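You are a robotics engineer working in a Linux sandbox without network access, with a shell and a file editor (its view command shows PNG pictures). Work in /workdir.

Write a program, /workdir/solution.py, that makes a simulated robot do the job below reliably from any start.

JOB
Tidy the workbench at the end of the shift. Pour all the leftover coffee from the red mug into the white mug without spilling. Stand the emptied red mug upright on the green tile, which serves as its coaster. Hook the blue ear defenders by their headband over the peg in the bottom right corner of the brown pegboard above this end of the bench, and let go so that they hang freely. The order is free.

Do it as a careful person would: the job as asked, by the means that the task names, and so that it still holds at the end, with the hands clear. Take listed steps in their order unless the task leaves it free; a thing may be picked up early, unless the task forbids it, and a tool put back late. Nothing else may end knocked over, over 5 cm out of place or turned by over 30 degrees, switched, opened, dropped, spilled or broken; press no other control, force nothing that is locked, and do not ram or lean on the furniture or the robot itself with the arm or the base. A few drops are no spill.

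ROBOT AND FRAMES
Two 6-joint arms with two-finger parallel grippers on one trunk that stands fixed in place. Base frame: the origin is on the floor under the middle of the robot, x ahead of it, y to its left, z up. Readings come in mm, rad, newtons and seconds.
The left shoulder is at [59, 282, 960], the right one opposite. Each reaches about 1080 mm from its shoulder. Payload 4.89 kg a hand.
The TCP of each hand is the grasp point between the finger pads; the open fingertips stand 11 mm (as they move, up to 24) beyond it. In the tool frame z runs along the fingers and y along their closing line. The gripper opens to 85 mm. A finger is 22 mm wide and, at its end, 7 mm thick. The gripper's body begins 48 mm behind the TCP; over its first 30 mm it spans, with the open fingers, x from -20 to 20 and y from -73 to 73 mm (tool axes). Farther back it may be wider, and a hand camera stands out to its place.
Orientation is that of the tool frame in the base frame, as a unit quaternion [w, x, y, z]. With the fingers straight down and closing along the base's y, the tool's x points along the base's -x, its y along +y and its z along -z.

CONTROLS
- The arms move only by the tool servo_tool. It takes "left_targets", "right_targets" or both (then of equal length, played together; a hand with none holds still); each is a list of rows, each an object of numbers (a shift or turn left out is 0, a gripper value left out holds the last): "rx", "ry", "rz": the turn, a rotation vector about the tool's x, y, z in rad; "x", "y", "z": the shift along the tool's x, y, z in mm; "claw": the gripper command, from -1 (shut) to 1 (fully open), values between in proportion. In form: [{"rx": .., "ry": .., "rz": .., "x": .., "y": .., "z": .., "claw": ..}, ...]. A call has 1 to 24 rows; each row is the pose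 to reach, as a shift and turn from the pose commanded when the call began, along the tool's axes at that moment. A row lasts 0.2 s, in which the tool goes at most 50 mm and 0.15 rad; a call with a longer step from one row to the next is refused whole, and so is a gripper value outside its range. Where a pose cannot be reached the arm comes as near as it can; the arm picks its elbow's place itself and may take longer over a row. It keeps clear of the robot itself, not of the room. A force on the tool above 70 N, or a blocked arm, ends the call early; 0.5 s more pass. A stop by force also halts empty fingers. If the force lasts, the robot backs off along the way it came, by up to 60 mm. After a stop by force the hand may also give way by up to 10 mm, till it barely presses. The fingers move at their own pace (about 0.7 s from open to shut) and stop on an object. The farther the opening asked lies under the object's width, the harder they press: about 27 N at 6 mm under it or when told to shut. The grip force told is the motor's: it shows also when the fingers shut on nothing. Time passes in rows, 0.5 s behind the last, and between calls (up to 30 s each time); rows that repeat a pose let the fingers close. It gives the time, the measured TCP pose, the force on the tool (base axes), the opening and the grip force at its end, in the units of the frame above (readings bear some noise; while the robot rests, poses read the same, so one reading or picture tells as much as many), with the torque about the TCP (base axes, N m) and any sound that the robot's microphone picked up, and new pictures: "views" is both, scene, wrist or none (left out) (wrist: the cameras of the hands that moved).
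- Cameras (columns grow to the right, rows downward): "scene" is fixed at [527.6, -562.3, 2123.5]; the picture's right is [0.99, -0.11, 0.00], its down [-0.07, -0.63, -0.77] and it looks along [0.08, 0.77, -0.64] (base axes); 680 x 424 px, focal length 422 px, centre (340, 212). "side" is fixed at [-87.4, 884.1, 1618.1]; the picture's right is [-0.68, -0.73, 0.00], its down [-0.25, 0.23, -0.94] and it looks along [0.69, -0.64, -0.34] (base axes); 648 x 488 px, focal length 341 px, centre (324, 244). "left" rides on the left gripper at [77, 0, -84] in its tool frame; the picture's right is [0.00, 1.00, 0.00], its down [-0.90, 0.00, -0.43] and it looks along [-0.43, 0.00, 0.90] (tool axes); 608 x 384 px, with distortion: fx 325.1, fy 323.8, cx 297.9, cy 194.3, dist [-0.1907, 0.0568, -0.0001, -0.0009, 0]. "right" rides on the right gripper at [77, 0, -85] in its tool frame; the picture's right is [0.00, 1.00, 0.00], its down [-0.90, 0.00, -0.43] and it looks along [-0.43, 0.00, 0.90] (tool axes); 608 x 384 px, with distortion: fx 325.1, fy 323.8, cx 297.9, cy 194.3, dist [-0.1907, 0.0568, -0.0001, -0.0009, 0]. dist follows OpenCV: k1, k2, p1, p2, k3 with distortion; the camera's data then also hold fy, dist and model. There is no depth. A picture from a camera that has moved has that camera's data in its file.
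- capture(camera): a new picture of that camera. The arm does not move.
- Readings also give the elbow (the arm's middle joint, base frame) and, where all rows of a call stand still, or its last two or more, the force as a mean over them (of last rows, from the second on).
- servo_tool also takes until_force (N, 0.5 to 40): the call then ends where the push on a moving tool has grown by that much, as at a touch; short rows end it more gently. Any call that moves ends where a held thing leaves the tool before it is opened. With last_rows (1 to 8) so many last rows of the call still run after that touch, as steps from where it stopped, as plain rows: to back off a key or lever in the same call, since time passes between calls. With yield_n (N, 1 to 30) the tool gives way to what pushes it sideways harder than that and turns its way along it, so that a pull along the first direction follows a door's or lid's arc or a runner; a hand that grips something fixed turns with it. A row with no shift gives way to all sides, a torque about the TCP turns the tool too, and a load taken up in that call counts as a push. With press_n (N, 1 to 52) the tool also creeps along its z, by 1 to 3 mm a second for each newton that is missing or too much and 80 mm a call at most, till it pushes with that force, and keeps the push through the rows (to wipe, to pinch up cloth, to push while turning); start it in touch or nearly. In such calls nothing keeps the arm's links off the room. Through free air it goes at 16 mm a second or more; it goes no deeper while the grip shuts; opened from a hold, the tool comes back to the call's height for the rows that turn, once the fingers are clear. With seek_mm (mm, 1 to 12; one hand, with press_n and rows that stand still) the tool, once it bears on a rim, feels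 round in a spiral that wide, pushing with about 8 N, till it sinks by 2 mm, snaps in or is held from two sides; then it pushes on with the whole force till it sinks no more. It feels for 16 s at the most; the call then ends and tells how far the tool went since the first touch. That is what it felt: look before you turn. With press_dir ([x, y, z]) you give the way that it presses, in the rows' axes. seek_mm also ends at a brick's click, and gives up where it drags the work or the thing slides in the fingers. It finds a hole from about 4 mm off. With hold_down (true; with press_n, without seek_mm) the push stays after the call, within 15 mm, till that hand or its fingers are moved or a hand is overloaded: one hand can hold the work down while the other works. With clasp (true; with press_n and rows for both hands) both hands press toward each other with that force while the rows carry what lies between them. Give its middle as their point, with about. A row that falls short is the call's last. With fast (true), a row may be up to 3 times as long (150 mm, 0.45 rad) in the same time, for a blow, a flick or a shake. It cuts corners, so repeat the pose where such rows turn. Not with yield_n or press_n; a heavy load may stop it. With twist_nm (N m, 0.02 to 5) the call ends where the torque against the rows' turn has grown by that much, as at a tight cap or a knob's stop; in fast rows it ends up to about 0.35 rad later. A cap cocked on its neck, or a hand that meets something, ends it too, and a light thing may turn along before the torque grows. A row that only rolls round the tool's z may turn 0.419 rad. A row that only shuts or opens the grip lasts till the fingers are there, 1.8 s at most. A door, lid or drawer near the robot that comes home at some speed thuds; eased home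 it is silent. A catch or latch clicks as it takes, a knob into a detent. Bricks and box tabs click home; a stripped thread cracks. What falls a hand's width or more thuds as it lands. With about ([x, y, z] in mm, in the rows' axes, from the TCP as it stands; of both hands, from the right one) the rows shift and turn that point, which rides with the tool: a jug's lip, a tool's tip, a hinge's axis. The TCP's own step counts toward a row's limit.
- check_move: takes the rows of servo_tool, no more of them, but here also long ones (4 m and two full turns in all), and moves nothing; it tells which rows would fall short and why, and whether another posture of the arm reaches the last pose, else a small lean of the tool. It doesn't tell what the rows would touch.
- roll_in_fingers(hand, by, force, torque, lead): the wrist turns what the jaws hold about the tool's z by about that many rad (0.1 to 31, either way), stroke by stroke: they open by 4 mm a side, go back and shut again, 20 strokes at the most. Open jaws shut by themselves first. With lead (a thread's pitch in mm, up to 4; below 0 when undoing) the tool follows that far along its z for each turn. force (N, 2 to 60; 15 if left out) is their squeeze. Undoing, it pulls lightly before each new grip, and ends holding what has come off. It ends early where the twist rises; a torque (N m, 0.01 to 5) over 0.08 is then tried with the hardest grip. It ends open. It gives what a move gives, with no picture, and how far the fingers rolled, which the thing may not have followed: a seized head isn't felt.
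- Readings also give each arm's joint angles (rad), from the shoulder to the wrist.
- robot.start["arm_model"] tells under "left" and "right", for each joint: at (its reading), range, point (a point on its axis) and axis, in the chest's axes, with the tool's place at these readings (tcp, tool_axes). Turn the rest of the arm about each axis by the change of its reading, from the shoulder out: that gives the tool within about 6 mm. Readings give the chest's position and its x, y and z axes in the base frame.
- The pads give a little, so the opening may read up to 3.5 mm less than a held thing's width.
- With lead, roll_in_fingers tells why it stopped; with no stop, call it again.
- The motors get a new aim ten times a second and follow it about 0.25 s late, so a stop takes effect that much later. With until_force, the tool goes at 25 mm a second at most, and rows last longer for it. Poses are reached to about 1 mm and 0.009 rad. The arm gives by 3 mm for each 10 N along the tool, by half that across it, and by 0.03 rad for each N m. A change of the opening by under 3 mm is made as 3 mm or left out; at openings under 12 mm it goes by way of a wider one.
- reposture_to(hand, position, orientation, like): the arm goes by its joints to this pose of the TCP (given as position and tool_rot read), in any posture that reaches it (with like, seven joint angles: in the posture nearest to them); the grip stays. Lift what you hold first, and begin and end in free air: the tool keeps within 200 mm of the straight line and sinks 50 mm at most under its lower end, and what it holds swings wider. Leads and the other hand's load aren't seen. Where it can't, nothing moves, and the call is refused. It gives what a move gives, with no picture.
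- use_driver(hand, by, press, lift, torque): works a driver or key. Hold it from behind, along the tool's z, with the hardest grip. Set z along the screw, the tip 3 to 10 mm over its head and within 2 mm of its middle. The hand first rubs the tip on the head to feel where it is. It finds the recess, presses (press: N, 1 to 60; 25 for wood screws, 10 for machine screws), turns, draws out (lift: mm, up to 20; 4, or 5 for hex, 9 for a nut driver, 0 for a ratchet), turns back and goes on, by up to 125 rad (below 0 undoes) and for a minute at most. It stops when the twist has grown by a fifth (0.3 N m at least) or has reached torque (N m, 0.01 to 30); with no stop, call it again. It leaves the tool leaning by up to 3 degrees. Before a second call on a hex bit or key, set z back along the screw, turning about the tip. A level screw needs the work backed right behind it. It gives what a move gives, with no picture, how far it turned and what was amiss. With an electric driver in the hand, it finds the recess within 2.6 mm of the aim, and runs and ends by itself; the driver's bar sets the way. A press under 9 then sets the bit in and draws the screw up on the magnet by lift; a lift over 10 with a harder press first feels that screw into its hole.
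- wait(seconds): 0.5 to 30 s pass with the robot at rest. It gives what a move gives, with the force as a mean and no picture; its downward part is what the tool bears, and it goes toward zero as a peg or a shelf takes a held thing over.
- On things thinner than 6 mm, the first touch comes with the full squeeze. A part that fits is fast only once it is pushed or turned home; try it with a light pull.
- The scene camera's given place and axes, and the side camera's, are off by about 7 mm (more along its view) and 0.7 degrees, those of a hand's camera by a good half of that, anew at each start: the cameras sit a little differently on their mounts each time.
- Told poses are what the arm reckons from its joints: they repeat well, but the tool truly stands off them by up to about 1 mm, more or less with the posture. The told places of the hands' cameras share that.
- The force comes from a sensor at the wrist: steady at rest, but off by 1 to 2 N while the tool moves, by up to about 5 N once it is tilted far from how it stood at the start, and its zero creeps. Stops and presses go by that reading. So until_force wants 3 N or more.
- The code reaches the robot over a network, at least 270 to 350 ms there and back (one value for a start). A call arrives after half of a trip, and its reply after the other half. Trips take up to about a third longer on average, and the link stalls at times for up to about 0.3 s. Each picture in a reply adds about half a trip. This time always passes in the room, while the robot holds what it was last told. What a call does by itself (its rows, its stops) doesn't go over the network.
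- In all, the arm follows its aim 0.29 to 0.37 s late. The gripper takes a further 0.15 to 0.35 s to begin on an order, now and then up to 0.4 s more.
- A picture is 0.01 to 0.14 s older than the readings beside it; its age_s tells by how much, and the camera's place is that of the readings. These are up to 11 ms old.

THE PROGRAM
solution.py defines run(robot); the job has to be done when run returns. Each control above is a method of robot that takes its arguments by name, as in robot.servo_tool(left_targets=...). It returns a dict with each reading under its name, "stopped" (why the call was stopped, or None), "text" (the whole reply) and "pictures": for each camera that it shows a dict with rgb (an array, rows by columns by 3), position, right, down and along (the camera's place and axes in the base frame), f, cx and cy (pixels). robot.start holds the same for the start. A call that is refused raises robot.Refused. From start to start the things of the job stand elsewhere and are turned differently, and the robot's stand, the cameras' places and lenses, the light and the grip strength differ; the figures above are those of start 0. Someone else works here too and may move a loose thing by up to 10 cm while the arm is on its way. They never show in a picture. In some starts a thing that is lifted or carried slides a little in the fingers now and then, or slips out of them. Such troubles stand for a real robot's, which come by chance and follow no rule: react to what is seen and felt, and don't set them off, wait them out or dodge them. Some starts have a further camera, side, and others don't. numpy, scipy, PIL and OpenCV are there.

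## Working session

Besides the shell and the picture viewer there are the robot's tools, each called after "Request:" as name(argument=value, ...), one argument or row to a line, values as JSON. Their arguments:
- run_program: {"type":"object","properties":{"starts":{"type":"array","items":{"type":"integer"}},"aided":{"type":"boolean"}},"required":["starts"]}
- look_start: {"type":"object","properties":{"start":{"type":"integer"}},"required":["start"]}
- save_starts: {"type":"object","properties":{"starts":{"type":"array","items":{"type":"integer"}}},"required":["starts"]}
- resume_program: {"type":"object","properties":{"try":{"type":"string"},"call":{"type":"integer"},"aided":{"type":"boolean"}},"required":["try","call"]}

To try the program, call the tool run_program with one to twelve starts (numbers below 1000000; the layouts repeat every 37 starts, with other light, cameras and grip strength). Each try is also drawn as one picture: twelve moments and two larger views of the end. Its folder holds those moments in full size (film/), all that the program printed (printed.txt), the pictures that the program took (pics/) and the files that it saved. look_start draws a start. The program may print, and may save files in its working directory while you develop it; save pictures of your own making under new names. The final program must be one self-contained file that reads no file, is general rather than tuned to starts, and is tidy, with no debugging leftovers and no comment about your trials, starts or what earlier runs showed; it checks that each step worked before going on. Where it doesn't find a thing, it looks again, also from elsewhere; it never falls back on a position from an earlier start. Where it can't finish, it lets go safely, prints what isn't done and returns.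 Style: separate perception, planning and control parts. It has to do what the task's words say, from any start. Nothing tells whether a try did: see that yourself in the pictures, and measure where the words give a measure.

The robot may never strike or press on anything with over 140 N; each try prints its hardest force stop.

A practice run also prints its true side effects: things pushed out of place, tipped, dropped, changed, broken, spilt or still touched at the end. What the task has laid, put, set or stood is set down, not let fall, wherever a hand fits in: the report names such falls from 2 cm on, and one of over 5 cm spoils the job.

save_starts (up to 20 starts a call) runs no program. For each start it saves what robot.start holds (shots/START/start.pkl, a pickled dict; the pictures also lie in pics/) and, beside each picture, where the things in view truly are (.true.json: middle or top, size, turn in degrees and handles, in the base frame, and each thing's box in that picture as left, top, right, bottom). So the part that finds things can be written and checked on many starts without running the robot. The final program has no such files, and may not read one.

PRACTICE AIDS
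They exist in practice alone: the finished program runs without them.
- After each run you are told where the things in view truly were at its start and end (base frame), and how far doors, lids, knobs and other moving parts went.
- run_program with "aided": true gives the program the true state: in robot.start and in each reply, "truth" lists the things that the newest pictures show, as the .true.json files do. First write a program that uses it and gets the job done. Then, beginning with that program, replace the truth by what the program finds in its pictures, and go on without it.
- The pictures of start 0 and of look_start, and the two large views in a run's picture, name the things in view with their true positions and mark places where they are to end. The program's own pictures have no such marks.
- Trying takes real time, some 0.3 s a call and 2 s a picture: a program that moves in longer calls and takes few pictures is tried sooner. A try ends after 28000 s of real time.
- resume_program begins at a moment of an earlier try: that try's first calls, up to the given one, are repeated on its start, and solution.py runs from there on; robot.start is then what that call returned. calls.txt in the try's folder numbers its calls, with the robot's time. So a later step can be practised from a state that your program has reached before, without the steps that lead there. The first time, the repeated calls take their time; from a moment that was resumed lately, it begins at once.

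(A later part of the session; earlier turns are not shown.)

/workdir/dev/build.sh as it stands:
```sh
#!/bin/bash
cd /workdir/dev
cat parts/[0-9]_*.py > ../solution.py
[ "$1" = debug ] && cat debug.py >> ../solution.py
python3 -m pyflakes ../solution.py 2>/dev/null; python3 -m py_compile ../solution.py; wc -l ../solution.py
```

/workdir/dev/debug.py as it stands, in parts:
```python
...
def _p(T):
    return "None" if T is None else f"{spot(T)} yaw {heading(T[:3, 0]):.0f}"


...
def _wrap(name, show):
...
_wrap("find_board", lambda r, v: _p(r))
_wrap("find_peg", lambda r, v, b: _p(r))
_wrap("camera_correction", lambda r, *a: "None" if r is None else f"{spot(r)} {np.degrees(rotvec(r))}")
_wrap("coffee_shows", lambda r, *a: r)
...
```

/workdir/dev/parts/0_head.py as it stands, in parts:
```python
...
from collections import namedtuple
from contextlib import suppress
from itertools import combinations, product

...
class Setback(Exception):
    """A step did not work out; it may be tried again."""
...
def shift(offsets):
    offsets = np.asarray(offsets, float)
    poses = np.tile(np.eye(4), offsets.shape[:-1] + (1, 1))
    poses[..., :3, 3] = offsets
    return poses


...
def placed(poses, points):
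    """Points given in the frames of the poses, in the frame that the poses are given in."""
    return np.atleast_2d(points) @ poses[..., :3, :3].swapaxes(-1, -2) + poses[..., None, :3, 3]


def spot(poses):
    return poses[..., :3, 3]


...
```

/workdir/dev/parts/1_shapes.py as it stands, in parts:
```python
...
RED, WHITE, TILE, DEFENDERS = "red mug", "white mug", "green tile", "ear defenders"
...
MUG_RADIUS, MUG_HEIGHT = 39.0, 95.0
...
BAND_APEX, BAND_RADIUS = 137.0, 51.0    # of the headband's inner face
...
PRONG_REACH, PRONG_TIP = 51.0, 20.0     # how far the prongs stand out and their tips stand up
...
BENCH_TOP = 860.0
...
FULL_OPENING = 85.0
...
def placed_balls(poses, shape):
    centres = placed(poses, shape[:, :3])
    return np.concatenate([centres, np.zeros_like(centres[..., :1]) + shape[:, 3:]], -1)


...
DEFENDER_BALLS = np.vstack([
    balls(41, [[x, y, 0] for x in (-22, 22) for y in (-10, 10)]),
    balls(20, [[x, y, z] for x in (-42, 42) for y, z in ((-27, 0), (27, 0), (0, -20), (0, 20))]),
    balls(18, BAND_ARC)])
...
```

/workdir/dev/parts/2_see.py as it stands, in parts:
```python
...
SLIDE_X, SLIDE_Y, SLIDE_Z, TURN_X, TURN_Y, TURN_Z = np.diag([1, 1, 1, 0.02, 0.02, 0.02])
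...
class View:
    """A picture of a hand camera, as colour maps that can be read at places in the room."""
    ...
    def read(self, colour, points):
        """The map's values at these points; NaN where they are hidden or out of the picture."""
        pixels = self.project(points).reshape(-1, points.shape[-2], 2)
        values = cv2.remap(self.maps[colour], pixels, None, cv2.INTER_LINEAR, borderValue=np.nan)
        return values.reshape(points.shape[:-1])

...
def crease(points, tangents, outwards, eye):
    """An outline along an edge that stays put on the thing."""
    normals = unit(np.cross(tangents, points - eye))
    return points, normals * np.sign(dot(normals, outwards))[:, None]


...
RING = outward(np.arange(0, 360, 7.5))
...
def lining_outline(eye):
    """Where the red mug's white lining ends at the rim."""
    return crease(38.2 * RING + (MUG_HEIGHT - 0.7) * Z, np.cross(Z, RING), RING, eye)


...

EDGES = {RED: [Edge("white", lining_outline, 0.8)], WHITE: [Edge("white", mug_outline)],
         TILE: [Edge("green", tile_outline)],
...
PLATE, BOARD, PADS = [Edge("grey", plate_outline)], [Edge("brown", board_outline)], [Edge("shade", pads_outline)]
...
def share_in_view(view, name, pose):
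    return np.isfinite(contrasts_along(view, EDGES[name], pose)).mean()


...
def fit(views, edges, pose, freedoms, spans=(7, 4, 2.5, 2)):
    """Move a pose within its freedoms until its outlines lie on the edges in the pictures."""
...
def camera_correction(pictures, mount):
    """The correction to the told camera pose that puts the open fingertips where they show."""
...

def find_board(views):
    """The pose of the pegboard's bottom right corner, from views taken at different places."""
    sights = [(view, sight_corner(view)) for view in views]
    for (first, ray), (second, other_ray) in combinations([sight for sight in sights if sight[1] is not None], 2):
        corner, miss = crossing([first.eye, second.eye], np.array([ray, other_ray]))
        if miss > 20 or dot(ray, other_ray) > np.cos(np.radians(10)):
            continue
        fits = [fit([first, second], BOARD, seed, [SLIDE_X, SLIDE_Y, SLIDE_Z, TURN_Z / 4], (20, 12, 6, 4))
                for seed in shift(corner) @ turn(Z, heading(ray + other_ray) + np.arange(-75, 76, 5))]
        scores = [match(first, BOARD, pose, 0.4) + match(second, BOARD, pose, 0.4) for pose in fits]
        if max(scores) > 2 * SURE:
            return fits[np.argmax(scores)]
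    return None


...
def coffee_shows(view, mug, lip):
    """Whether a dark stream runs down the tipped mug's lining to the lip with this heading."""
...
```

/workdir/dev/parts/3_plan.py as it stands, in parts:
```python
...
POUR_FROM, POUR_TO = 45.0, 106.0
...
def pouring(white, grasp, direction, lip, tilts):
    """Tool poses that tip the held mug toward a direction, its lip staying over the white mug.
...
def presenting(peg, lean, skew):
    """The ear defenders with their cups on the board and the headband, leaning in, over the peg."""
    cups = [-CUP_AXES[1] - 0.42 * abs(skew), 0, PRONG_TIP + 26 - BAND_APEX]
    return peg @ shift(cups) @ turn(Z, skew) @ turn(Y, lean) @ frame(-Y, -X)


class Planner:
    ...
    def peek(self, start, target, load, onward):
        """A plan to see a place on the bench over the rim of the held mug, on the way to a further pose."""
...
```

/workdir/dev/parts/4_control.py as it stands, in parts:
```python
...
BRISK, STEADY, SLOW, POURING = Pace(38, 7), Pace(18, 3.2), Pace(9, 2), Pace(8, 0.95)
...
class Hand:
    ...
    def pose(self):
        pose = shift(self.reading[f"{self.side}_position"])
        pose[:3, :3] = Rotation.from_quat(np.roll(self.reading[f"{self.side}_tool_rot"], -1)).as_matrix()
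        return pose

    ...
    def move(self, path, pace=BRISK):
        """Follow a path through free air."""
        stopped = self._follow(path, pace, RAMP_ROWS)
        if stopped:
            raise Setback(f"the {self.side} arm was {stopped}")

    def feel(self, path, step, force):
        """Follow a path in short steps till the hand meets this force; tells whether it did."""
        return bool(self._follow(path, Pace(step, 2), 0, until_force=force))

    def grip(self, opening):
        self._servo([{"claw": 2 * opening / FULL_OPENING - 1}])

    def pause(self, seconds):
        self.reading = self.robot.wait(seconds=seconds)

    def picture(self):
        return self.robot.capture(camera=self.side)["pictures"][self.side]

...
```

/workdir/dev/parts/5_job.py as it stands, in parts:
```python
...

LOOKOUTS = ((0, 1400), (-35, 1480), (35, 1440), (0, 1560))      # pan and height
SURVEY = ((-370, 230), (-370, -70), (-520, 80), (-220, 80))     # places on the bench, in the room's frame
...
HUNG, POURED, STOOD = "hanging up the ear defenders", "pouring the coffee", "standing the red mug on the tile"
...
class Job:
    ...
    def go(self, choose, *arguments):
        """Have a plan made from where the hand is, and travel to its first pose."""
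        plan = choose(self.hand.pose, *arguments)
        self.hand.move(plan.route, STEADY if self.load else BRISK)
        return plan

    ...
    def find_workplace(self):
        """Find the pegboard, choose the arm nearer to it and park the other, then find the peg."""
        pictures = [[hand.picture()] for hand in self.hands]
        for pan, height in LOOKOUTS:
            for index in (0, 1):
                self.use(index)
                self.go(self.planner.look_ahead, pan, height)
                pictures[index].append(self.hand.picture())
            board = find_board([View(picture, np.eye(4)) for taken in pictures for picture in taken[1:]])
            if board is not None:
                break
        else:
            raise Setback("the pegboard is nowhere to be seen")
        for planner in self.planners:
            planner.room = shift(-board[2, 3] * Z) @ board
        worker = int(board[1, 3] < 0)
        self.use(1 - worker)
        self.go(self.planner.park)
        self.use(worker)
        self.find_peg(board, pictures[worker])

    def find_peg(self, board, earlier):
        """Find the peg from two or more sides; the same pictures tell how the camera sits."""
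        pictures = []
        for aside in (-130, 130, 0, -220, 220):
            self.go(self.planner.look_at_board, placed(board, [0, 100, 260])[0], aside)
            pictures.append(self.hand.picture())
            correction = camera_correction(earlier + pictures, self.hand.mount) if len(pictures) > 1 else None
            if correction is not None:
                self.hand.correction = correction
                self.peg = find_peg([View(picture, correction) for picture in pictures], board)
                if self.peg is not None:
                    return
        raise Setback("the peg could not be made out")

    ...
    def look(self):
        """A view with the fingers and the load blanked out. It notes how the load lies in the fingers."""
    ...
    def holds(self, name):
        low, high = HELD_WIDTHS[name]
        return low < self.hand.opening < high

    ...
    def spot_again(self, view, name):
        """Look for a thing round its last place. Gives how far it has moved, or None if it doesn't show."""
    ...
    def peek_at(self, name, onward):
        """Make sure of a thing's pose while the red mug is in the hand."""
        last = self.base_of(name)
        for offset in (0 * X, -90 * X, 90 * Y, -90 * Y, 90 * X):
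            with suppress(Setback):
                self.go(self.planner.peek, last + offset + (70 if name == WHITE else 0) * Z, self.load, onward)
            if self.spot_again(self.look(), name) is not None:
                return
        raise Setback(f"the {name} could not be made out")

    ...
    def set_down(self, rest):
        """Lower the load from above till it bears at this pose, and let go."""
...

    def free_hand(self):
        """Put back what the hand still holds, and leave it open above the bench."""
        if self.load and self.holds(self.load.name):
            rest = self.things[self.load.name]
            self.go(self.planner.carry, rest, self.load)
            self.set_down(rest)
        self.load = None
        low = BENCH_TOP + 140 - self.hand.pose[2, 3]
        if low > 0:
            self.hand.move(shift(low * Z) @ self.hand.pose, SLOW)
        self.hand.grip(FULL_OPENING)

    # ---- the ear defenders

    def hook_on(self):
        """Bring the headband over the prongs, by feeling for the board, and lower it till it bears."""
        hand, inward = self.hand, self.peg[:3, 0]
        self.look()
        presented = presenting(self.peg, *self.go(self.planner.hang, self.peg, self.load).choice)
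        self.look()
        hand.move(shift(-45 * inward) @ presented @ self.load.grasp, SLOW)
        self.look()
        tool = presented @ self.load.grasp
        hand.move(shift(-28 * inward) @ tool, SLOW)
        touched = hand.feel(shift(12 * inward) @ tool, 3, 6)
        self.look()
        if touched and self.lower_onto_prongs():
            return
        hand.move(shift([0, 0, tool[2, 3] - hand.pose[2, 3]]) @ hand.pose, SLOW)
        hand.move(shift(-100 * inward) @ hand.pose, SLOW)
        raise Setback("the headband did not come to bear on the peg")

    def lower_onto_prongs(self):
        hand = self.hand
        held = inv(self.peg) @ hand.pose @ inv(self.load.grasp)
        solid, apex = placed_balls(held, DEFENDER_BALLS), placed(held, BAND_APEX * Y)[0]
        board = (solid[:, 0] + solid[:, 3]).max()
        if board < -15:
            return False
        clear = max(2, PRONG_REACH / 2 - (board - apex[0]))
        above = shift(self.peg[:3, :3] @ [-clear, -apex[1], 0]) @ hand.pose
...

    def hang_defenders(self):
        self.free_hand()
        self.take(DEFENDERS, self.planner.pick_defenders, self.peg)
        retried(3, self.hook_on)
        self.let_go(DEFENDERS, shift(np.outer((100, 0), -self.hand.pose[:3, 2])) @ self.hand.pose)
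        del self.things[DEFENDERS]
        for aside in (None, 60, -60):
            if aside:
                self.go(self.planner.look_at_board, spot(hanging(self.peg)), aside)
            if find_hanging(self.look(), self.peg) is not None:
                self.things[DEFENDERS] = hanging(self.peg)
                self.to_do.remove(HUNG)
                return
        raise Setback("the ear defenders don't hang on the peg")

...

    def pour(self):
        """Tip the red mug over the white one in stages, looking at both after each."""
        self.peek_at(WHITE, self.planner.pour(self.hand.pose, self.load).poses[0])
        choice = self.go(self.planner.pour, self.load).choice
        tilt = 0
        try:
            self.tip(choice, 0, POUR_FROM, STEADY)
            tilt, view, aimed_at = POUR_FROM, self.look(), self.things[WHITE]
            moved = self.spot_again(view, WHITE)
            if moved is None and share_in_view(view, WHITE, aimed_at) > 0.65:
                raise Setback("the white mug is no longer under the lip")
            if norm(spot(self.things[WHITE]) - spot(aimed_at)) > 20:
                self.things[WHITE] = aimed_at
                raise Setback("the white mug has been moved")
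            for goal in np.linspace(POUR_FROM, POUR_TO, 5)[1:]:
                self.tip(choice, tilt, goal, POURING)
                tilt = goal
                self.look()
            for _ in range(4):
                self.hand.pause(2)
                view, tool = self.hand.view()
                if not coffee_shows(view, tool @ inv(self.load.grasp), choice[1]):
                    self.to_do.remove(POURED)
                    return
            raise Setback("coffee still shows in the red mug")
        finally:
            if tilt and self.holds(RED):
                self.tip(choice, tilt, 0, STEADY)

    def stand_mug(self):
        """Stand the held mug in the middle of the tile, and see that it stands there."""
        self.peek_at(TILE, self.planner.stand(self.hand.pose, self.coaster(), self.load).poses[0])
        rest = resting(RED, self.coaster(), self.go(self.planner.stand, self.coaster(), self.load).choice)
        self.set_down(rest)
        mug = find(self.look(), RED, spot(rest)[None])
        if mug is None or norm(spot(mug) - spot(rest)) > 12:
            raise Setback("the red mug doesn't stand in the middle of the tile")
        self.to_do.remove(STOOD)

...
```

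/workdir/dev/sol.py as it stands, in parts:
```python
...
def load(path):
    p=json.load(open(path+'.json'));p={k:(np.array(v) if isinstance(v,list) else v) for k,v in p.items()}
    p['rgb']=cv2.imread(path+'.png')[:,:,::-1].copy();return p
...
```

View /tmp/a.png

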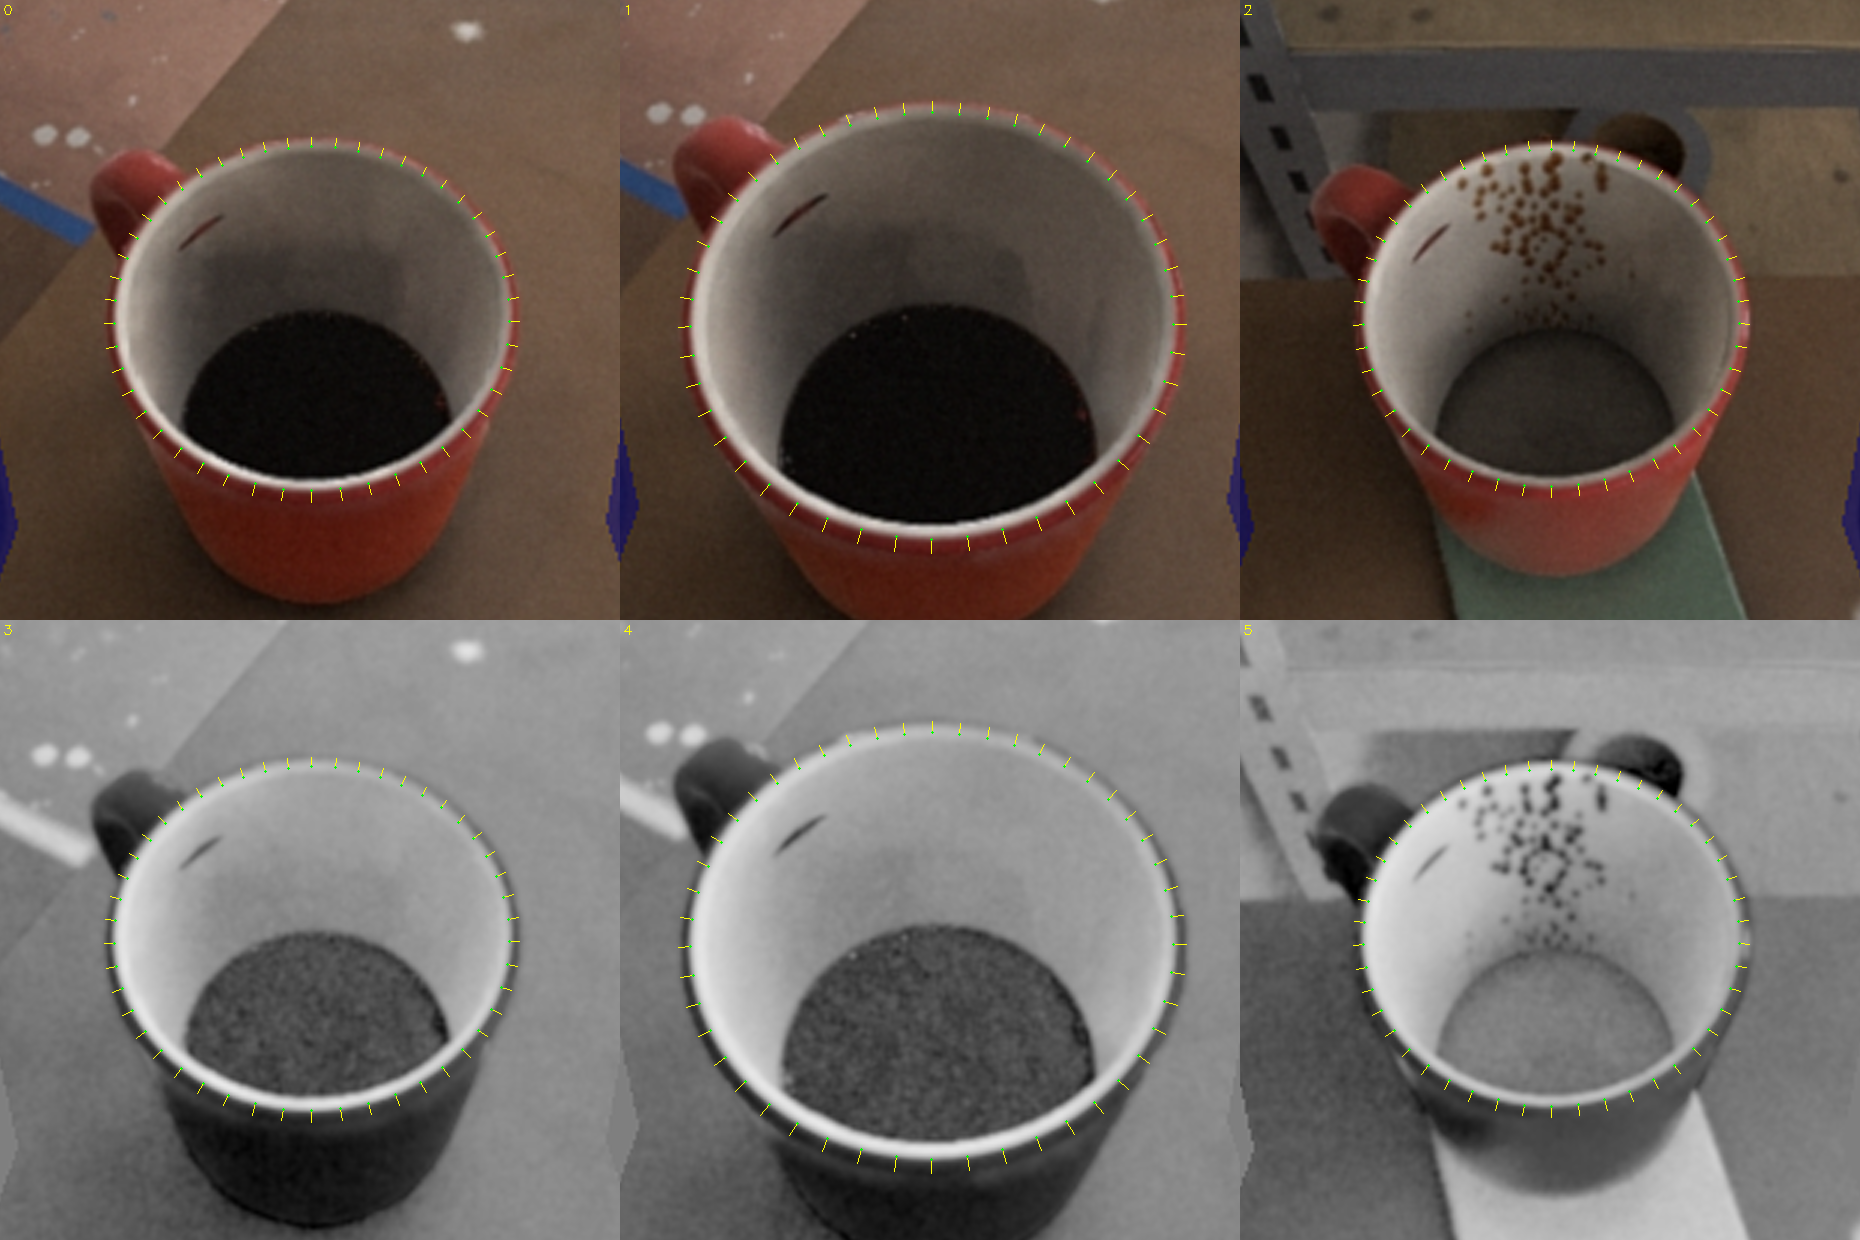

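```bash
cd /workdir/dev; python3 - <<'EOF'
s=open('parts/2_see.py').read()
s=s.replace("crease(38.2 * RING + (MUG_HEIGHT - 0.7) * Z","crease(38.4 * RING + (MUG_HEIGHT - 0.4) * Z").replace('lining_outline, 0.8)','lining_outline, 1.0)')
s=s.replace('''def find_board(views):''','''def fit_board(views, board):
    return fit(views, BOARD, board, [SLIDE_X, SLIDE_Y, SLIDE_Z, TURN_Z / 4], (20, 12, 6, 4))


def find_board(views):''')
s=s.replace('''        fits = [fit([first, second], BOARD, seed, [SLIDE_X, SLIDE_Y, SLIDE_Z, TURN_Z / 4], (20, 12, 6, 4))
''','''        fits = [fit_board([first, second], seed)
''')
open('parts/2_see.py','w').write(s)

s=open('parts/5_job.py').read()
s=s.replace("LOOKOUTS = ((0, 1400), (-35, 1480), (35, 1440), (0, 1560)) ","LOOKOUTS = ((0, 1520), (-35, 1480), (35, 1440), (0, 1400)) ")
s=s.replace('''        for planner in self.planners:
            planner.room = shift(-board[2, 3] * Z) @ board
''','''        self.note_board(board)
''')
s=s.replace('''    def find_peg(self, board, earlier):''','''    def note_board(self, board):
        for planner in self.planners:
            planner.room = shift(-board[2, 3] * Z) @ board

    def find_peg(self, board, earlier):''')
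s=s.replace('''            self.go(self.planner.look_at_board, placed(board, [0, 100, 260])[0], aside)
            pictures.append(self.hand.picture())
            correction = camera_correction(earlier + pictures, self.hand.mount) if len(pictures) > 1 else None
            if correction is not None:
                self.hand.correction = correction
                self.peg = find_peg([View(picture, correction) for picture in pictures], board)
                if self.peg is not None:
                    return
''','''            self.go(self.planner.look_at_board, placed(board, [0, 100, 220])[0], aside)
            pictures.append(self.hand.picture())
            correction = camera_correction(earlier + pictures, self.hand.mount) if len(pictures) > 1 else None
            if correction is None:
                continue
            self.hand.correction = correction
            views = [View(picture, correction) for picture in earlier[1:] + pictures]
            board = fit_board(views, board)
            self.note_board(board)
            self.peg = find_peg(views[-len(pictures):], board)
            if self.peg is not None:
                return
''')
s=s.replace('''            with suppress(Setback):
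                self.go(self.planner.peek, last + offset + (70 if name == WHITE else 0) * Z, self.load, onward)
''','''            target = last + offset + (70 if name == WHITE else 0) * Z
            try:
                plan = self.planner.peek(self.hand.pose, target, self.load, onward)
            except Setback:
                continue
            self.hand.move(plan.route, STEADY)
''')
a=s.index("    def free_hand");b=s.index("    def hang_defenders")
s=s[:a]+'''    def free_hand(self):
        """Put back what the hand still holds, and leave it open above the bench."""
        low = BENCH_TOP + 140 - self.hand.pose[2, 3]
        if low > 5:
            self.hand.move(shift(low * Z) @ self.hand.pose, SLOW)
        if self.load and self.holds(self.load.name):
            rest = self.things[self.load.name]
            self.go(self.planner.carry, rest, self.load)
            self.set_down(rest)
        self.load = None
        self.hand.grip(FULL_OPENING)

    # ---- the ear defenders

    def hook_on(self):
        """Bring the headband over the prongs, by feeling for the board, and lower it till it bears."""
        hand, inward = self.hand, self.peg[:3, 0]
        presented = presenting(self.peg, *self.go(self.planner.hang, self.peg, self.load).choice)
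        for distance in (75, 30):
            self.look()
            hand.move(shift(-distance * inward) @ presented @ self.load.grasp, SLOW)
        touched = hand.feel(shift(15 * inward) @ presented @ self.load.grasp, 3, 6)
        self.look()
        if touched and self.lower_onto_prongs():
            return
        self.look()
        hand.move(shift(max(0, PRONG_TIP + 32 - self.headband()[0][2]) * Z - 4 * inward) @ hand.pose, SLOW)
        hand.feel(shift(-100 * inward) @ hand.pose, 5, 6)
        raise Setback("the headband did not come to bear on the peg")

    def headband(self):
        """The held headband's apex in the peg's frame, and how far the ear defenders reach along its x."""
        held = inv(self.peg) @ self.hand.pose @ inv(self.load.grasp)
        solid = placed_balls(held, DEFENDER_BALLS)
        return placed(held, BAND_APEX * Y)[0], (solid[:, 0] + solid[:, 3]).max()

    def lower_onto_prongs(self):
        """From touching the board, centre the headband over the prongs and lower it; tells if it bears there."""
        apex, board = self.headband()
        if board < -15:
            return False
        clear = max(2, PRONG_REACH / 2 - (board - apex[0]))
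        above = shift(self.peg[:3, :3] @ [-clear, -apex[1], 0]) @ self.hand.pose
        self.hand.move(above, SLOW)
        touched = self.hand.feel(shift(-(apex[2] + 16) * Z) @ above, 3, 4)
        self.look()
        return touched and self.headband()[0][2] < PRONG_TIP / 2

'''+s[b:]
a=s.index("    def pour(self)");b=s.index("    def stand_mug")
s=s[:a]+'''    def check_aim(self):
        """With the mug half tipped, see that the white mug still stands under its lip."""
        view, aimed_at = self.look(), self.things[WHITE]
        if self.spot_again(view, WHITE) is None and share_in_view(view, WHITE, aimed_at) > 0.65:
            raise Setback("the white mug is no longer under the lip")
        if norm(spot(self.things[WHITE]) - spot(aimed_at)) > 20:
            raise Setback("the white mug has been moved")

    def drain(self, lip):
        """Hold the mug tipped till no more coffee shows in it."""
        for _ in range(4):
            self.hand.pause(2)
            view, tool = self.hand.view()
            if not coffee_shows(view, tool @ inv(self.load.grasp), lip):
                return
        raise Setback("coffee still shows in the red mug")

    def pour(self):
        """Tip the red mug over the white one in stages, minding how it lies in the fingers, and right it."""
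        self.peek_at(WHITE, self.planner.pour(self.hand.pose, self.load).poses[0])
        direction, lip = self.go(self.planner.pour, self.load).choice
        tilt, white = 0, self.things[WHITE]

        def tip(goal, pace):
            nonlocal tilt
            self.hand.move(pouring(white, self.load.grasp, direction, lip, np.linspace(tilt, goal, 20)), pace)
            tilt = goal

        self.look()
        try:
            tip(POUR_FROM, STEADY)
            self.check_aim()
            white = self.things[WHITE]
            for stage in np.linspace(POUR_FROM, POUR_TO, 5)[1:]:
                tip(stage, POURING)
                self.look()
            self.drain(lip)
        finally:
            if self.holds(RED):
                tip(0, STEADY)
        self.to_do.remove(POURED)

'''+s[b:]
open('parts/5_job.py','w').write(s)
s=open('parts/0_head.py').read().replace("from contextlib import suppress\n","");open('parts/0_head.py','w').write(s)
s=open('debug.py').read().replace('_wrap("find_peg"','_wrap("fit_board", lambda r, v, b: _p(r)) if 0 else None\n_wrap("find_peg"').replace('lambda r, v, b: _p(r))\n_wrap("camera','lambda r, v, b: _p(r) + " board " + _p(b))\n_wrap("camera');open('debug.py','w').write(s)
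EOF
./build.sh debug
```

```text
1590 ../solution.py
```

Request:
run_program(
  starts=[0,1,5,17],
  aided=true,
)

```text
start 0: the program ran to its end; ended at 340 s after 148 calls; force stops 0; side effects: none; picture: runs/010_start0/film.png
truly, at the start (base frame, mm): mug middle [601.0, 136.0, 907.0], turned -105.0 degrees; mug middle [758.0, 300.0, 907.0], turned 0.0 degrees; subway tile middle [881.0, 111.0, 864.0], turned 106.0 degrees; ear defenders middle [412.0, 444.0, 901.0], turned 164.0 degrees; bottom right south pegboard hook top [995.0, 382.0, 1602.0], turned -90.0 degrees; dust mask middle [691.0, -413.0, 1228.0], turned -94.0 degrees; safety goggles middle [884.0, -447.0, 1233.0], turned -84.0 degrees; dust mask middle [737.0, -189.0, 862.0], turned -80.0 degrees
truly, at the end (base frame, mm): mug middle [897.0, 106.0, 915.0], turned -18.0 degrees; mug middle [758.0, 300.0, 907.0], turned 0.0 degrees; subway tile middle [881.0, 111.0, 864.0], turned 106.0 degrees; ear defenders middle [982.0, 383.0, 1518.0], turned -89.0 degrees; bottom right south pegboard hook top [995.0, 382.0, 1602.0], turned -90.0 degrees; dust mask middle [691.0, -413.0, 1228.0], turned -94.0 degrees
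truly, parts that move: edge iron switch slides from 0 (shut) to 12 (open) mm: 0 at the start, 0 to 0 on the way, 0 at the end
60. ] yaw -18 0.73 ERR [ 2.5 -1.8 -7.5] yaw -0 tilt 0 0.2s
[285s #121] go left pick_mug [ 856.4  160.  1004. ] at [-1.5  1.5 66.1] z [0.5, -0.5, -0.71] plan 0.7s
[289s #123] find red mug None  0.2s
[289s #123] go left look_down [ 848.2  138.2 1114.6] at [ 848.2  138.2 1114.6] z [0.26, -0.21, -0.94] plan 0.2s
[293s #125] find red mug [881.9 110.  860. ] yaw -18 0.74 ERR [ 2.5 -1.7 -7.5] yaw -0 tilt 0 0.2s
Trying again: the red mug could not be lined up with.
[295s #126]    {} [849.0, 138.2, 1114.0] F [-0.1, 0.6, 0.7] w 85.1 None
[295s #126] go left look_down [ 848.1  138.4 1114.6] at [ 848.1  138.4 1114.6] z [0.26, -0.21, -0.94] plan 0.2s
[296s #128] find red mug [882. 110. 860.] yaw -18 0.74 ERR [ 2.6 -1.7 -7.5] yaw -0 tilt 0 0.2s
[298s #129]    {} [848.0, 138.4, 1115.0] F [0.2, 0.4, 0.3] w 85.1 None
[298s #129] go left pick_mug [ 856.5  160.2 1004. ] at [-1.5  1.5 66.1] z [0.5, -0.5, -0.71] plan 0.7s
[302s #131] find red mug None  0.1s
[302s #131] go left look_down [ 848.2  138.4 1114.6] at [ 848.2  138.4 1114.6] z [0.26, -0.21, -0.94] plan 0.2s
[305s #133] find red mug [882.1 110.5 860. ] yaw -18 0.72 ERR [ 2.7 -1.2 -7.5] yaw -0 tilt 0 0.2s
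[305s #133] go left pick_mug [ 856.6  160.6 1004. ] at [-1.5  1.5 66.1] z [0.5, -0.5, -0.71] plan 0.7s
[310s #135] find red mug None  0.2s
[310s #135] go left look_down [ 848.4  138.8 1114.6] at [ 848.4  138.8 1114.6] z [0.26, -0.21, -0.94] plan 0.2s
[313s #137] find red mug [881.9 109.8 860. ] yaw -18 0.76 ERR [ 2.5 -1.9 -7.5] yaw -0 tilt 0 0.2s
[313s #137] go left pick_mug [ 856.3  160.  1004. ] at [-1.5  1.5 66.1] z [0.5, -0.5, -0.71] plan 0.8s
[318s #139] find red mug None  0.2s
[318s #139] go left look_down [ 848.1  138.2 1114.6] at [ 848.1  138.2 1114.6] z [0.26, -0.21, -0.94] plan 0.2s
[321s #141] find red mug [881.9 110.1 860. ] yaw -18 0.72 ERR [ 2.5 -1.6 -7.5] yaw -0 tilt 0 0.2s
[321s #141] go left pick_mug [ 856.4  160.3 1004. ] at [-1.5  1.5 66.1] z [0.5, -0.5, -0.71] plan 0.8s
[326s #143] find red mug None  0.2s
[326s #143] go left look_down [ 848.1  138.5 1114.6] at [ 848.1  138.5 1114.6] z [0.26, -0.21, -0.94] plan 0.2s
[330s #145] find red mug [882.1 109.9 860. ] yaw -18 0.74 ERR [ 2.6 -1.8 -7.5] yaw -0 tilt 0 0.2s
Giving up on this step: the red mug could not be lined up with.
[332s #146]    {} [848.2, 137.6, 1114.5] F [0.5, 0.5, 0.6] w 85.1 None
[332s #146] go left park [ 330.  400. 1330.] at [ 330.  400. 1330.] z [0.0, 0.0, -1.0] plan 0.2s
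Not done: standing the red mug on the tile.
[340s #148] end

start 1: the program ran to its end; ended at 227 s after 88 calls; force stops 0; side effects: none; picture: runs/010_start1/film.png
truly, at the start (base frame, mm): mug middle [522.0, 50.0, 907.0], turned -155.0 degrees; mug middle [690.0, 313.0, 907.0], turned -95.0 degrees; subway tile middle [790.0, 84.0, 864.0], turned 66.0 degrees; ear defenders middle [473.0, 410.0, 901.0], turned 175.0 degrees; bottom right south pegboard hook top [995.0, 332.0, 1602.0], turned -90.0 degrees; dust mask middle [691.0, -463.0, 1228.0], turned -94.0 degrees; safety goggles middle [884.0, -497.0, 1233.0], turned -84.0 degrees; dust mask middle [737.0, -239.0, 862.0], turned -80.0 degrees
truly, at the end (base frame, mm): mug middle [764.0, 89.0, 915.0], turned 163.0 degrees; mug middle [690.0, 313.0, 907.0], turned -95.0 degrees; subway tile middle [790.0, 84.0, 864.0], turned 66.0 degrees; ear defenders middle [982.0, 334.0, 1518.0], turned -90.0 degrees; bottom right south pegboard hook top [995.0, 332.0, 1602.0], turned -90.0 degrees; dust mask middle [691.0, -463.0, 1228.0], turned -94.0 degrees
truly, parts that move: edge iron switch slides from 0 (shut) to 12 (open) mm: 0 at the start, 0 to 0 on the way, 0 at the end
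ug [538.4  58.5 860. ] yaw -153 1.00 ERR [-0.1  0.1  0.5] yaw 2 tilt 0 0.2s
[128s #53] find red mug [538.1  58.4 860. ] yaw -156 1.00 ERR [-0.8  0.9  0.5] yaw -1 tilt 0 0.2s
[133s #54]    {'until_force': 5} [537.9, 57.2, 932.0] F [0.0, 0.4, 1.3] w 85.1 None
[135s #55]    {} [537.8, 57.3, 932.1] F [-0.1, 0.9, 1.0] w 78.8 None
[139s #57] find_held red mug 1.00 d [7.7 0.3 4.4] rot [0.1 6.6 0.1] ERR [ 1.9  2.  -0.9] yaw -1 tilt 0 0.0s
[145s #59] find_held red mug 1.00 d [ 0.3 -0.3  0.2] rot [0.1 0.3 0.1] ERR [ 0.9  2.7 -0.7] yaw -1 tilt 10 0.1s
[145s #59] find white mug [692.8 333.  860. ] yaw -96 0.89 ERR [0.8 1.6 0.5] yaw -1 tilt 0 0.2s
[145s #59] go left pour [ 667.6  289.1 1042.9] (np.int64(60), np.float64(-160.39189527293925)) plan 0.6s
[149s #61] find_held red mug 0.98 d [ 0.3 -0.2  0.2] rot [0.1 0.3 0.1] ERR [ 0.9  2.8 -0.5] yaw -1 tilt 7 0.0s
[155s #63] find_held red mug 1.00 d [ 3.9 -0.3  2.7] rot [0.2 3.2 0.1] ERR [ 0.6  2.5 -4.5] yaw 3 tilt 52 0.0s
[155s #63] find white mug [691.3 330.9 860. ] yaw -96 0.88 ERR [-0.7 -0.5  0.5] yaw -1 tilt 0 0.2s
[161s #65] find_held red mug 0.91 d [ 1.8 -0.3  1. ] rot [0.2 1.4 0.1] ERR [-0.7  1.4 -5.3] yaw 9 tilt 70 0.0s
[167s #67] find_held red mug 0.82 d [-0.8 -0.2 -0.3] rot [ 0.1 -0.6  0.1] ERR [-1.7  0.2 -5.6] yaw 23 tilt 87 0.0s
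[173s #69] find_held red mug 0.87 d [ 0.8 -0.2  0.4] rot [0.1 0.6 0.1] ERR [-1.8 -1.7 -4.9] yaw 28 tilt 101 0.0s
[179s #71] find_held red mug 0.69 d [-0.6 -0.3 -0.2] rot [ 0.2 -0.5  0.1] ERR [-2.5 -2.8 -4.3] yaw 13 tilt 117 0.0s
[182s #73] coffee_shows False 0.0s
[199s #77] find_held red mug 1.00 d [ 1.9 -0.2  2.1] rot [0.2 0.5 0.1] ERR [ 3.7  1.7 -1.5] yaw 3 tilt 7 0.0s
[199s #77] find green tile [790.4  83.9 860. ] yaw 65 0.82 ERR [ 0.4 -0.1  0. ] yaw -1 tilt 0 0.1s
[199s #77] go left stand [ 785.6   83.4 1058.3] 162.7615069253708 plan 0.3s
[206s #80] find_held red mug 1.00 d [ 0.2 -0.2  0.1] rot [0.1 0.1 0. ] ERR [ 3.6  0.5 -1.6] yaw 4 tilt 9 0.0s
[211s #82]    {'until_force': 4} [785.5, 83.5, 945.4] F [0.1, 0.0, -1.6] w 77.6 stopped in row 5 (left hand): the force on the tool changed by as much as was asked; the commanded pose now li
[213s #83]    {} [785.5, 83.5, 945.5] F [0.4, 0.1, 0.6] w 85.1 None
[216s #85] find red mug [781.1  83.8 868. ] yaw 162 0.99 ERR [-0.5  0.5  0.5] yaw -1 tilt 0 0.0s
[218s #86]    {} [731.6, 83.9, 1022.9] F [0.6, 0.1, 0.0] w 85.1 None
[218s #86] go left park [ 330.  400. 1330.] at [ 330.  400. 1330.] z [0.0, 0.0, -1.0] plan 0.2s
All done.
[227s #88] end

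start 5: the program ran to its end; ended at 49 s after 26 calls; force stops 0; side effects: none; picture: runs/010_start5/film.png
truly, at the start (base frame, mm): mug middle [360.0, -184.0, 907.0], turned 120.0 degrees; mug middle [560.0, -358.0, 907.0], turned -63.0 degrees; subway tile middle [480.0, -439.0, 864.0], turned -45.0 degrees; ear defenders middle [545.0, -37.0, 901.0], turned -8.0 degrees; bottom right south pegboard hook top [938.0, -469.0, 1602.0], turned -135.0 degrees; edge banding roll middle [699.0, -432.0, 871.0], turned -135.0 degrees
truly, at the end (base frame, mm): mug middle [360.0, -184.0, 907.0], turned 120.0 degrees; mug middle [560.0, -358.0, 907.0], turned -63.0 degrees; subway tile middle [480.0, -439.0, 864.0], turned -45.0 degrees; ear defenders middle [545.0, -37.0, 901.0], turned -8.0 degrees; bottom right south pegboard hook top [938.0, -469.0, 1602.0], turned -135.0 degrees; paint brush middle [1075.0, -354.0, 1700.0], turned 135.0 degrees
[0s #2] go left look_ahead [ 469.5  320.  1552.8] at [ 469.5  320.  1552.8] z [0.9, 0.0, -0.43] plan 0.0s
[5s #4] go right look_ahead [ 469.5 -320.  1552.8] at [ 469.5 -320.  1552.8] z [0.9, 0.0, -0.43] plan 0.0s
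[9s #6] find_board None 0.1s
[9s #6] go left look_ahead [ 449.7  257.2 1512.8] at [ 449.7  257.2 1512.8] z [0.74, -0.52, -0.43] plan 0.0s
[12s #8] go right look_ahead [ 449.7 -382.8 1512.8] at [ 449.7 -382.8 1512.8] z [0.74, -0.52, -0.43] plan 0.0s
[16s #10] find_board [ 894.6 -534.2 1308.9] yaw -44 0.3s
[16s #10] go left park [ 330.  400. 1330.] at [ 330.  400. 1330.] z [0.0, 0.0, -1.0] plan 0.1s
[21s #11] go right look_at_board [ 706.2 -345.2 1561.7] at [ 706.2 -345.2 1561.7] z [0.82, -0.37, -0.43] plan 0.1s
Trying again: there is no clear way to a viewpoint.
[24s #15] go left look_ahead [ 469.5  320.  1552.8] at [ 469.5  320.  1552.8] z [0.9, 0.0, -0.43] plan 0.1s
[30s #17] go right look_ahead [ 469.5 -320.  1552.8] at [ 469.5 -320.  1552.8] z [0.9, 0.0, -0.43] plan 0.1s
[33s #19] find_board None 0.0s
[33s #19] go left look_ahead [ 449.7  257.2 1512.8] at [ 449.7  257.2 1512.8] z [0.74, -0.52, -0.43] plan 0.1s
[37s #21] go right look_ahead [ 449.7 -382.8 1512.8] at [ 449.7 -382.8 1512.8] z [0.74, -0.52, -0.43] plan 0.1s
[40s #23] find_board [ 893.8 -534.  1308.6] yaw -44 0.3s
[40s #23] go left park [ 330.  400. 1330.] at [ 330.  400. 1330.] z [0.0, 0.0, -1.0] plan 0.1s
[45s #24] go right look_at_board [ 705.9 -344.7 1561.4] at [ 705.9 -344.7 1561.4] z [0.82, -0.37, -0.43] plan 0.1s
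Giving up on this step: there is no clear way to a viewpoint.
Not done: hanging up the ear defenders; pouring the coffee; standing the red mug on the tile.
[48s #26] end

start 17: the program ran to its end; ended at 255 s after 96 calls; force stops 0; side effects: none; picture: runs/010_start17/film.png
truly, at the start (base frame, mm): mug middle [610.0, 136.0, 907.0], turned -164.0 degrees; mug middle [745.0, 343.0, 907.0], turned 128.0 degrees; subway tile middle [926.0, 112.0, 864.0], turned 151.0 degrees; ear defenders middle [569.0, 340.0, 901.0], turned 90.0 degrees; bottom right south pegboard hook top [995.0, 382.0, 1602.0], turned -90.0 degrees; dust mask middle [691.0, -413.0, 1228.0], turned -94.0 degrees; safety goggles middle [884.0, -447.0, 1233.0], turned -84.0 degrees; dust mask middle [737.0, -189.0, 862.0], turned -80.0 degrees
truly, at the end (base frame, mm): mug middle [933.0, 92.0, 915.0], turned -82.0 degrees; mug middle [745.0, 343.0, 907.0], turned 129.0 degrees; subway tile middle [926.0, 112.0, 864.0], turned 151.0 degrees; ear defenders middle [982.0, 383.0, 1518.0], turned -90.0 degrees; bottom right south pegboard hook top [995.0, 382.0, 1602.0], turned -90.0 degrees; dust mask middle [691.0, -413.0, 1228.0], turned -94.0 degrees
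truly, parts that move: edge iron switch slides from 0 (shut) to 12 (open) mm: 0 at the start, 0 to 0 on the way, 0 at the end
1.00 ERR [-0.3 -0.7  0.5] yaw -1 tilt 0 0.1s
[153s #60] find red mug [627.4 140.3 860. ] yaw -165 1.00 ERR [-0.5 -0.5  0.5] yaw -1 tilt 0 0.2s
[157s #61]    {'until_force': 5} [628.9, 142.2, 926.3] F [-1.0, -0.7, -0.2] w 85.1 None
[160s #62]    {} [628.4, 142.1, 926.7] F [-0.3, -0.9, -0.5] w 76.8 None
[164s #64] find_held red mug 0.99 d [ 1.8 -0.2 -2.1] rot [-0.   0.6 -0. ] ERR [-0.5 -0.3  2.7] yaw -1 tilt 0 0.0s
[171s #66] find_held red mug 1.00 d [0.3 0.1 0.3] rot [-0.   0.3 -0. ] ERR [-0.5 -0.3  2.9] yaw -1 tilt 13 0.0s
[171s #66] find white mug [757.6 326.8 860. ] yaw 129 0.74 ERR [ 0.9 -1.9  0.5] yaw 1 tilt 0 0.2s
[171s #66] go left pour [ 770.6  375.3 1035.9] (np.int64(255), np.float64(52.217642079787396)) plan 0.5s
[176s #68] find_held red mug 0.97 d [0.4 0.  0.5] rot [-0.   0.5 -0. ] ERR [-0.1 -0.7  2.4] yaw -1 tilt 1 0.0s
[181s #70] find_held red mug 0.99 d [0.5 0.  0.4] rot [-0.   0.5 -0. ] ERR [-0.9 -2.1  1.5] yaw -0 tilt 46 0.0s
[181s #70] find white mug [756.  327.6 860. ] yaw 129 0.84 ERR [-0.7 -1.   0.5] yaw 1 tilt 0 0.2s
[187s #72] find_held red mug 1.00 d [0.3 0.  0.3] rot [-0.   0.3 -0. ] ERR [-0.6 -2.1  1.7] yaw 1 tilt 62 0.0s
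[193s #74] find_held red mug 0.94 d [4.2 0.1 3.7] rot [-0.1  3.9 -0. ] ERR [-1.4 -2.6 -1.4] yaw 5 tilt 78 0.0s
[201s #77] find_held red mug 0.93 d [-3.2  0.  -2.6] rot [-0.  -2.9 -0. ] ERR [-0.3 -1.2 -1.6] yaw 3 tilt 97 0.0s
[207s #79] find_held red mug 0.88 d [-5.6 -0.  -5.6] rot [ 0.  -5.8  0. ] ERR [-0.5 -0.9  2.2] yaw -1 tilt 105 0.1s
[210s #81] coffee_shows False 0.0s
[227s #85] find_held red mug 0.99 d [-0.3 -0.  -0.2] rot [ 0.  -0.3  0. ] ERR [-1.5  0.6  2.8] yaw -1 tilt 13 0.0s
[227s #85] find green tile [926.7 110.9 860. ] yaw 151 0.98 ERR [ 0.7 -1.1  0. ] yaw -0 tilt 0 0.1s
[227s #85] go left stand [ 926.3  111.2 1050.1] 277.64221877254835 plan 0.3s
[234s #88] find_held red mug 1.00 d [-0.1 -0.  -0.2] rot [ 0.  -0.1  0. ] ERR [-1.5 -0.4  1.9] yaw -0 tilt 3 0.0s
[240s #90]    {'until_force': 4} [926.4, 111.5, 936.4] F [-1.5, 0.2, -3.1] w 76.8 stopped in row 6 (left hand): the force on the tool changed by as much as was asked; the commanded pose now li
[241s #91]    {} [926.5, 111.5, 936.5] F [-1.0, 0.3, -0.5] w 85.1 None
[244s #93] find red mug [931.2 109.  868. ] yaw -81 1.00 ERR [ 1.1 -1.3  0.5] yaw 1 tilt 0 0.0s
[246s #94]    {} [879.2, 137.7, 1014.1] F [-1.2, -0.2, -0.9] w 85.1 None
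[246s #94] go left park [ 330.  400. 1330.] at [ 330.  400. 1330.] z [0.0, 0.0, -1.0] plan 0.2s
All done.
[255s #96] end
```

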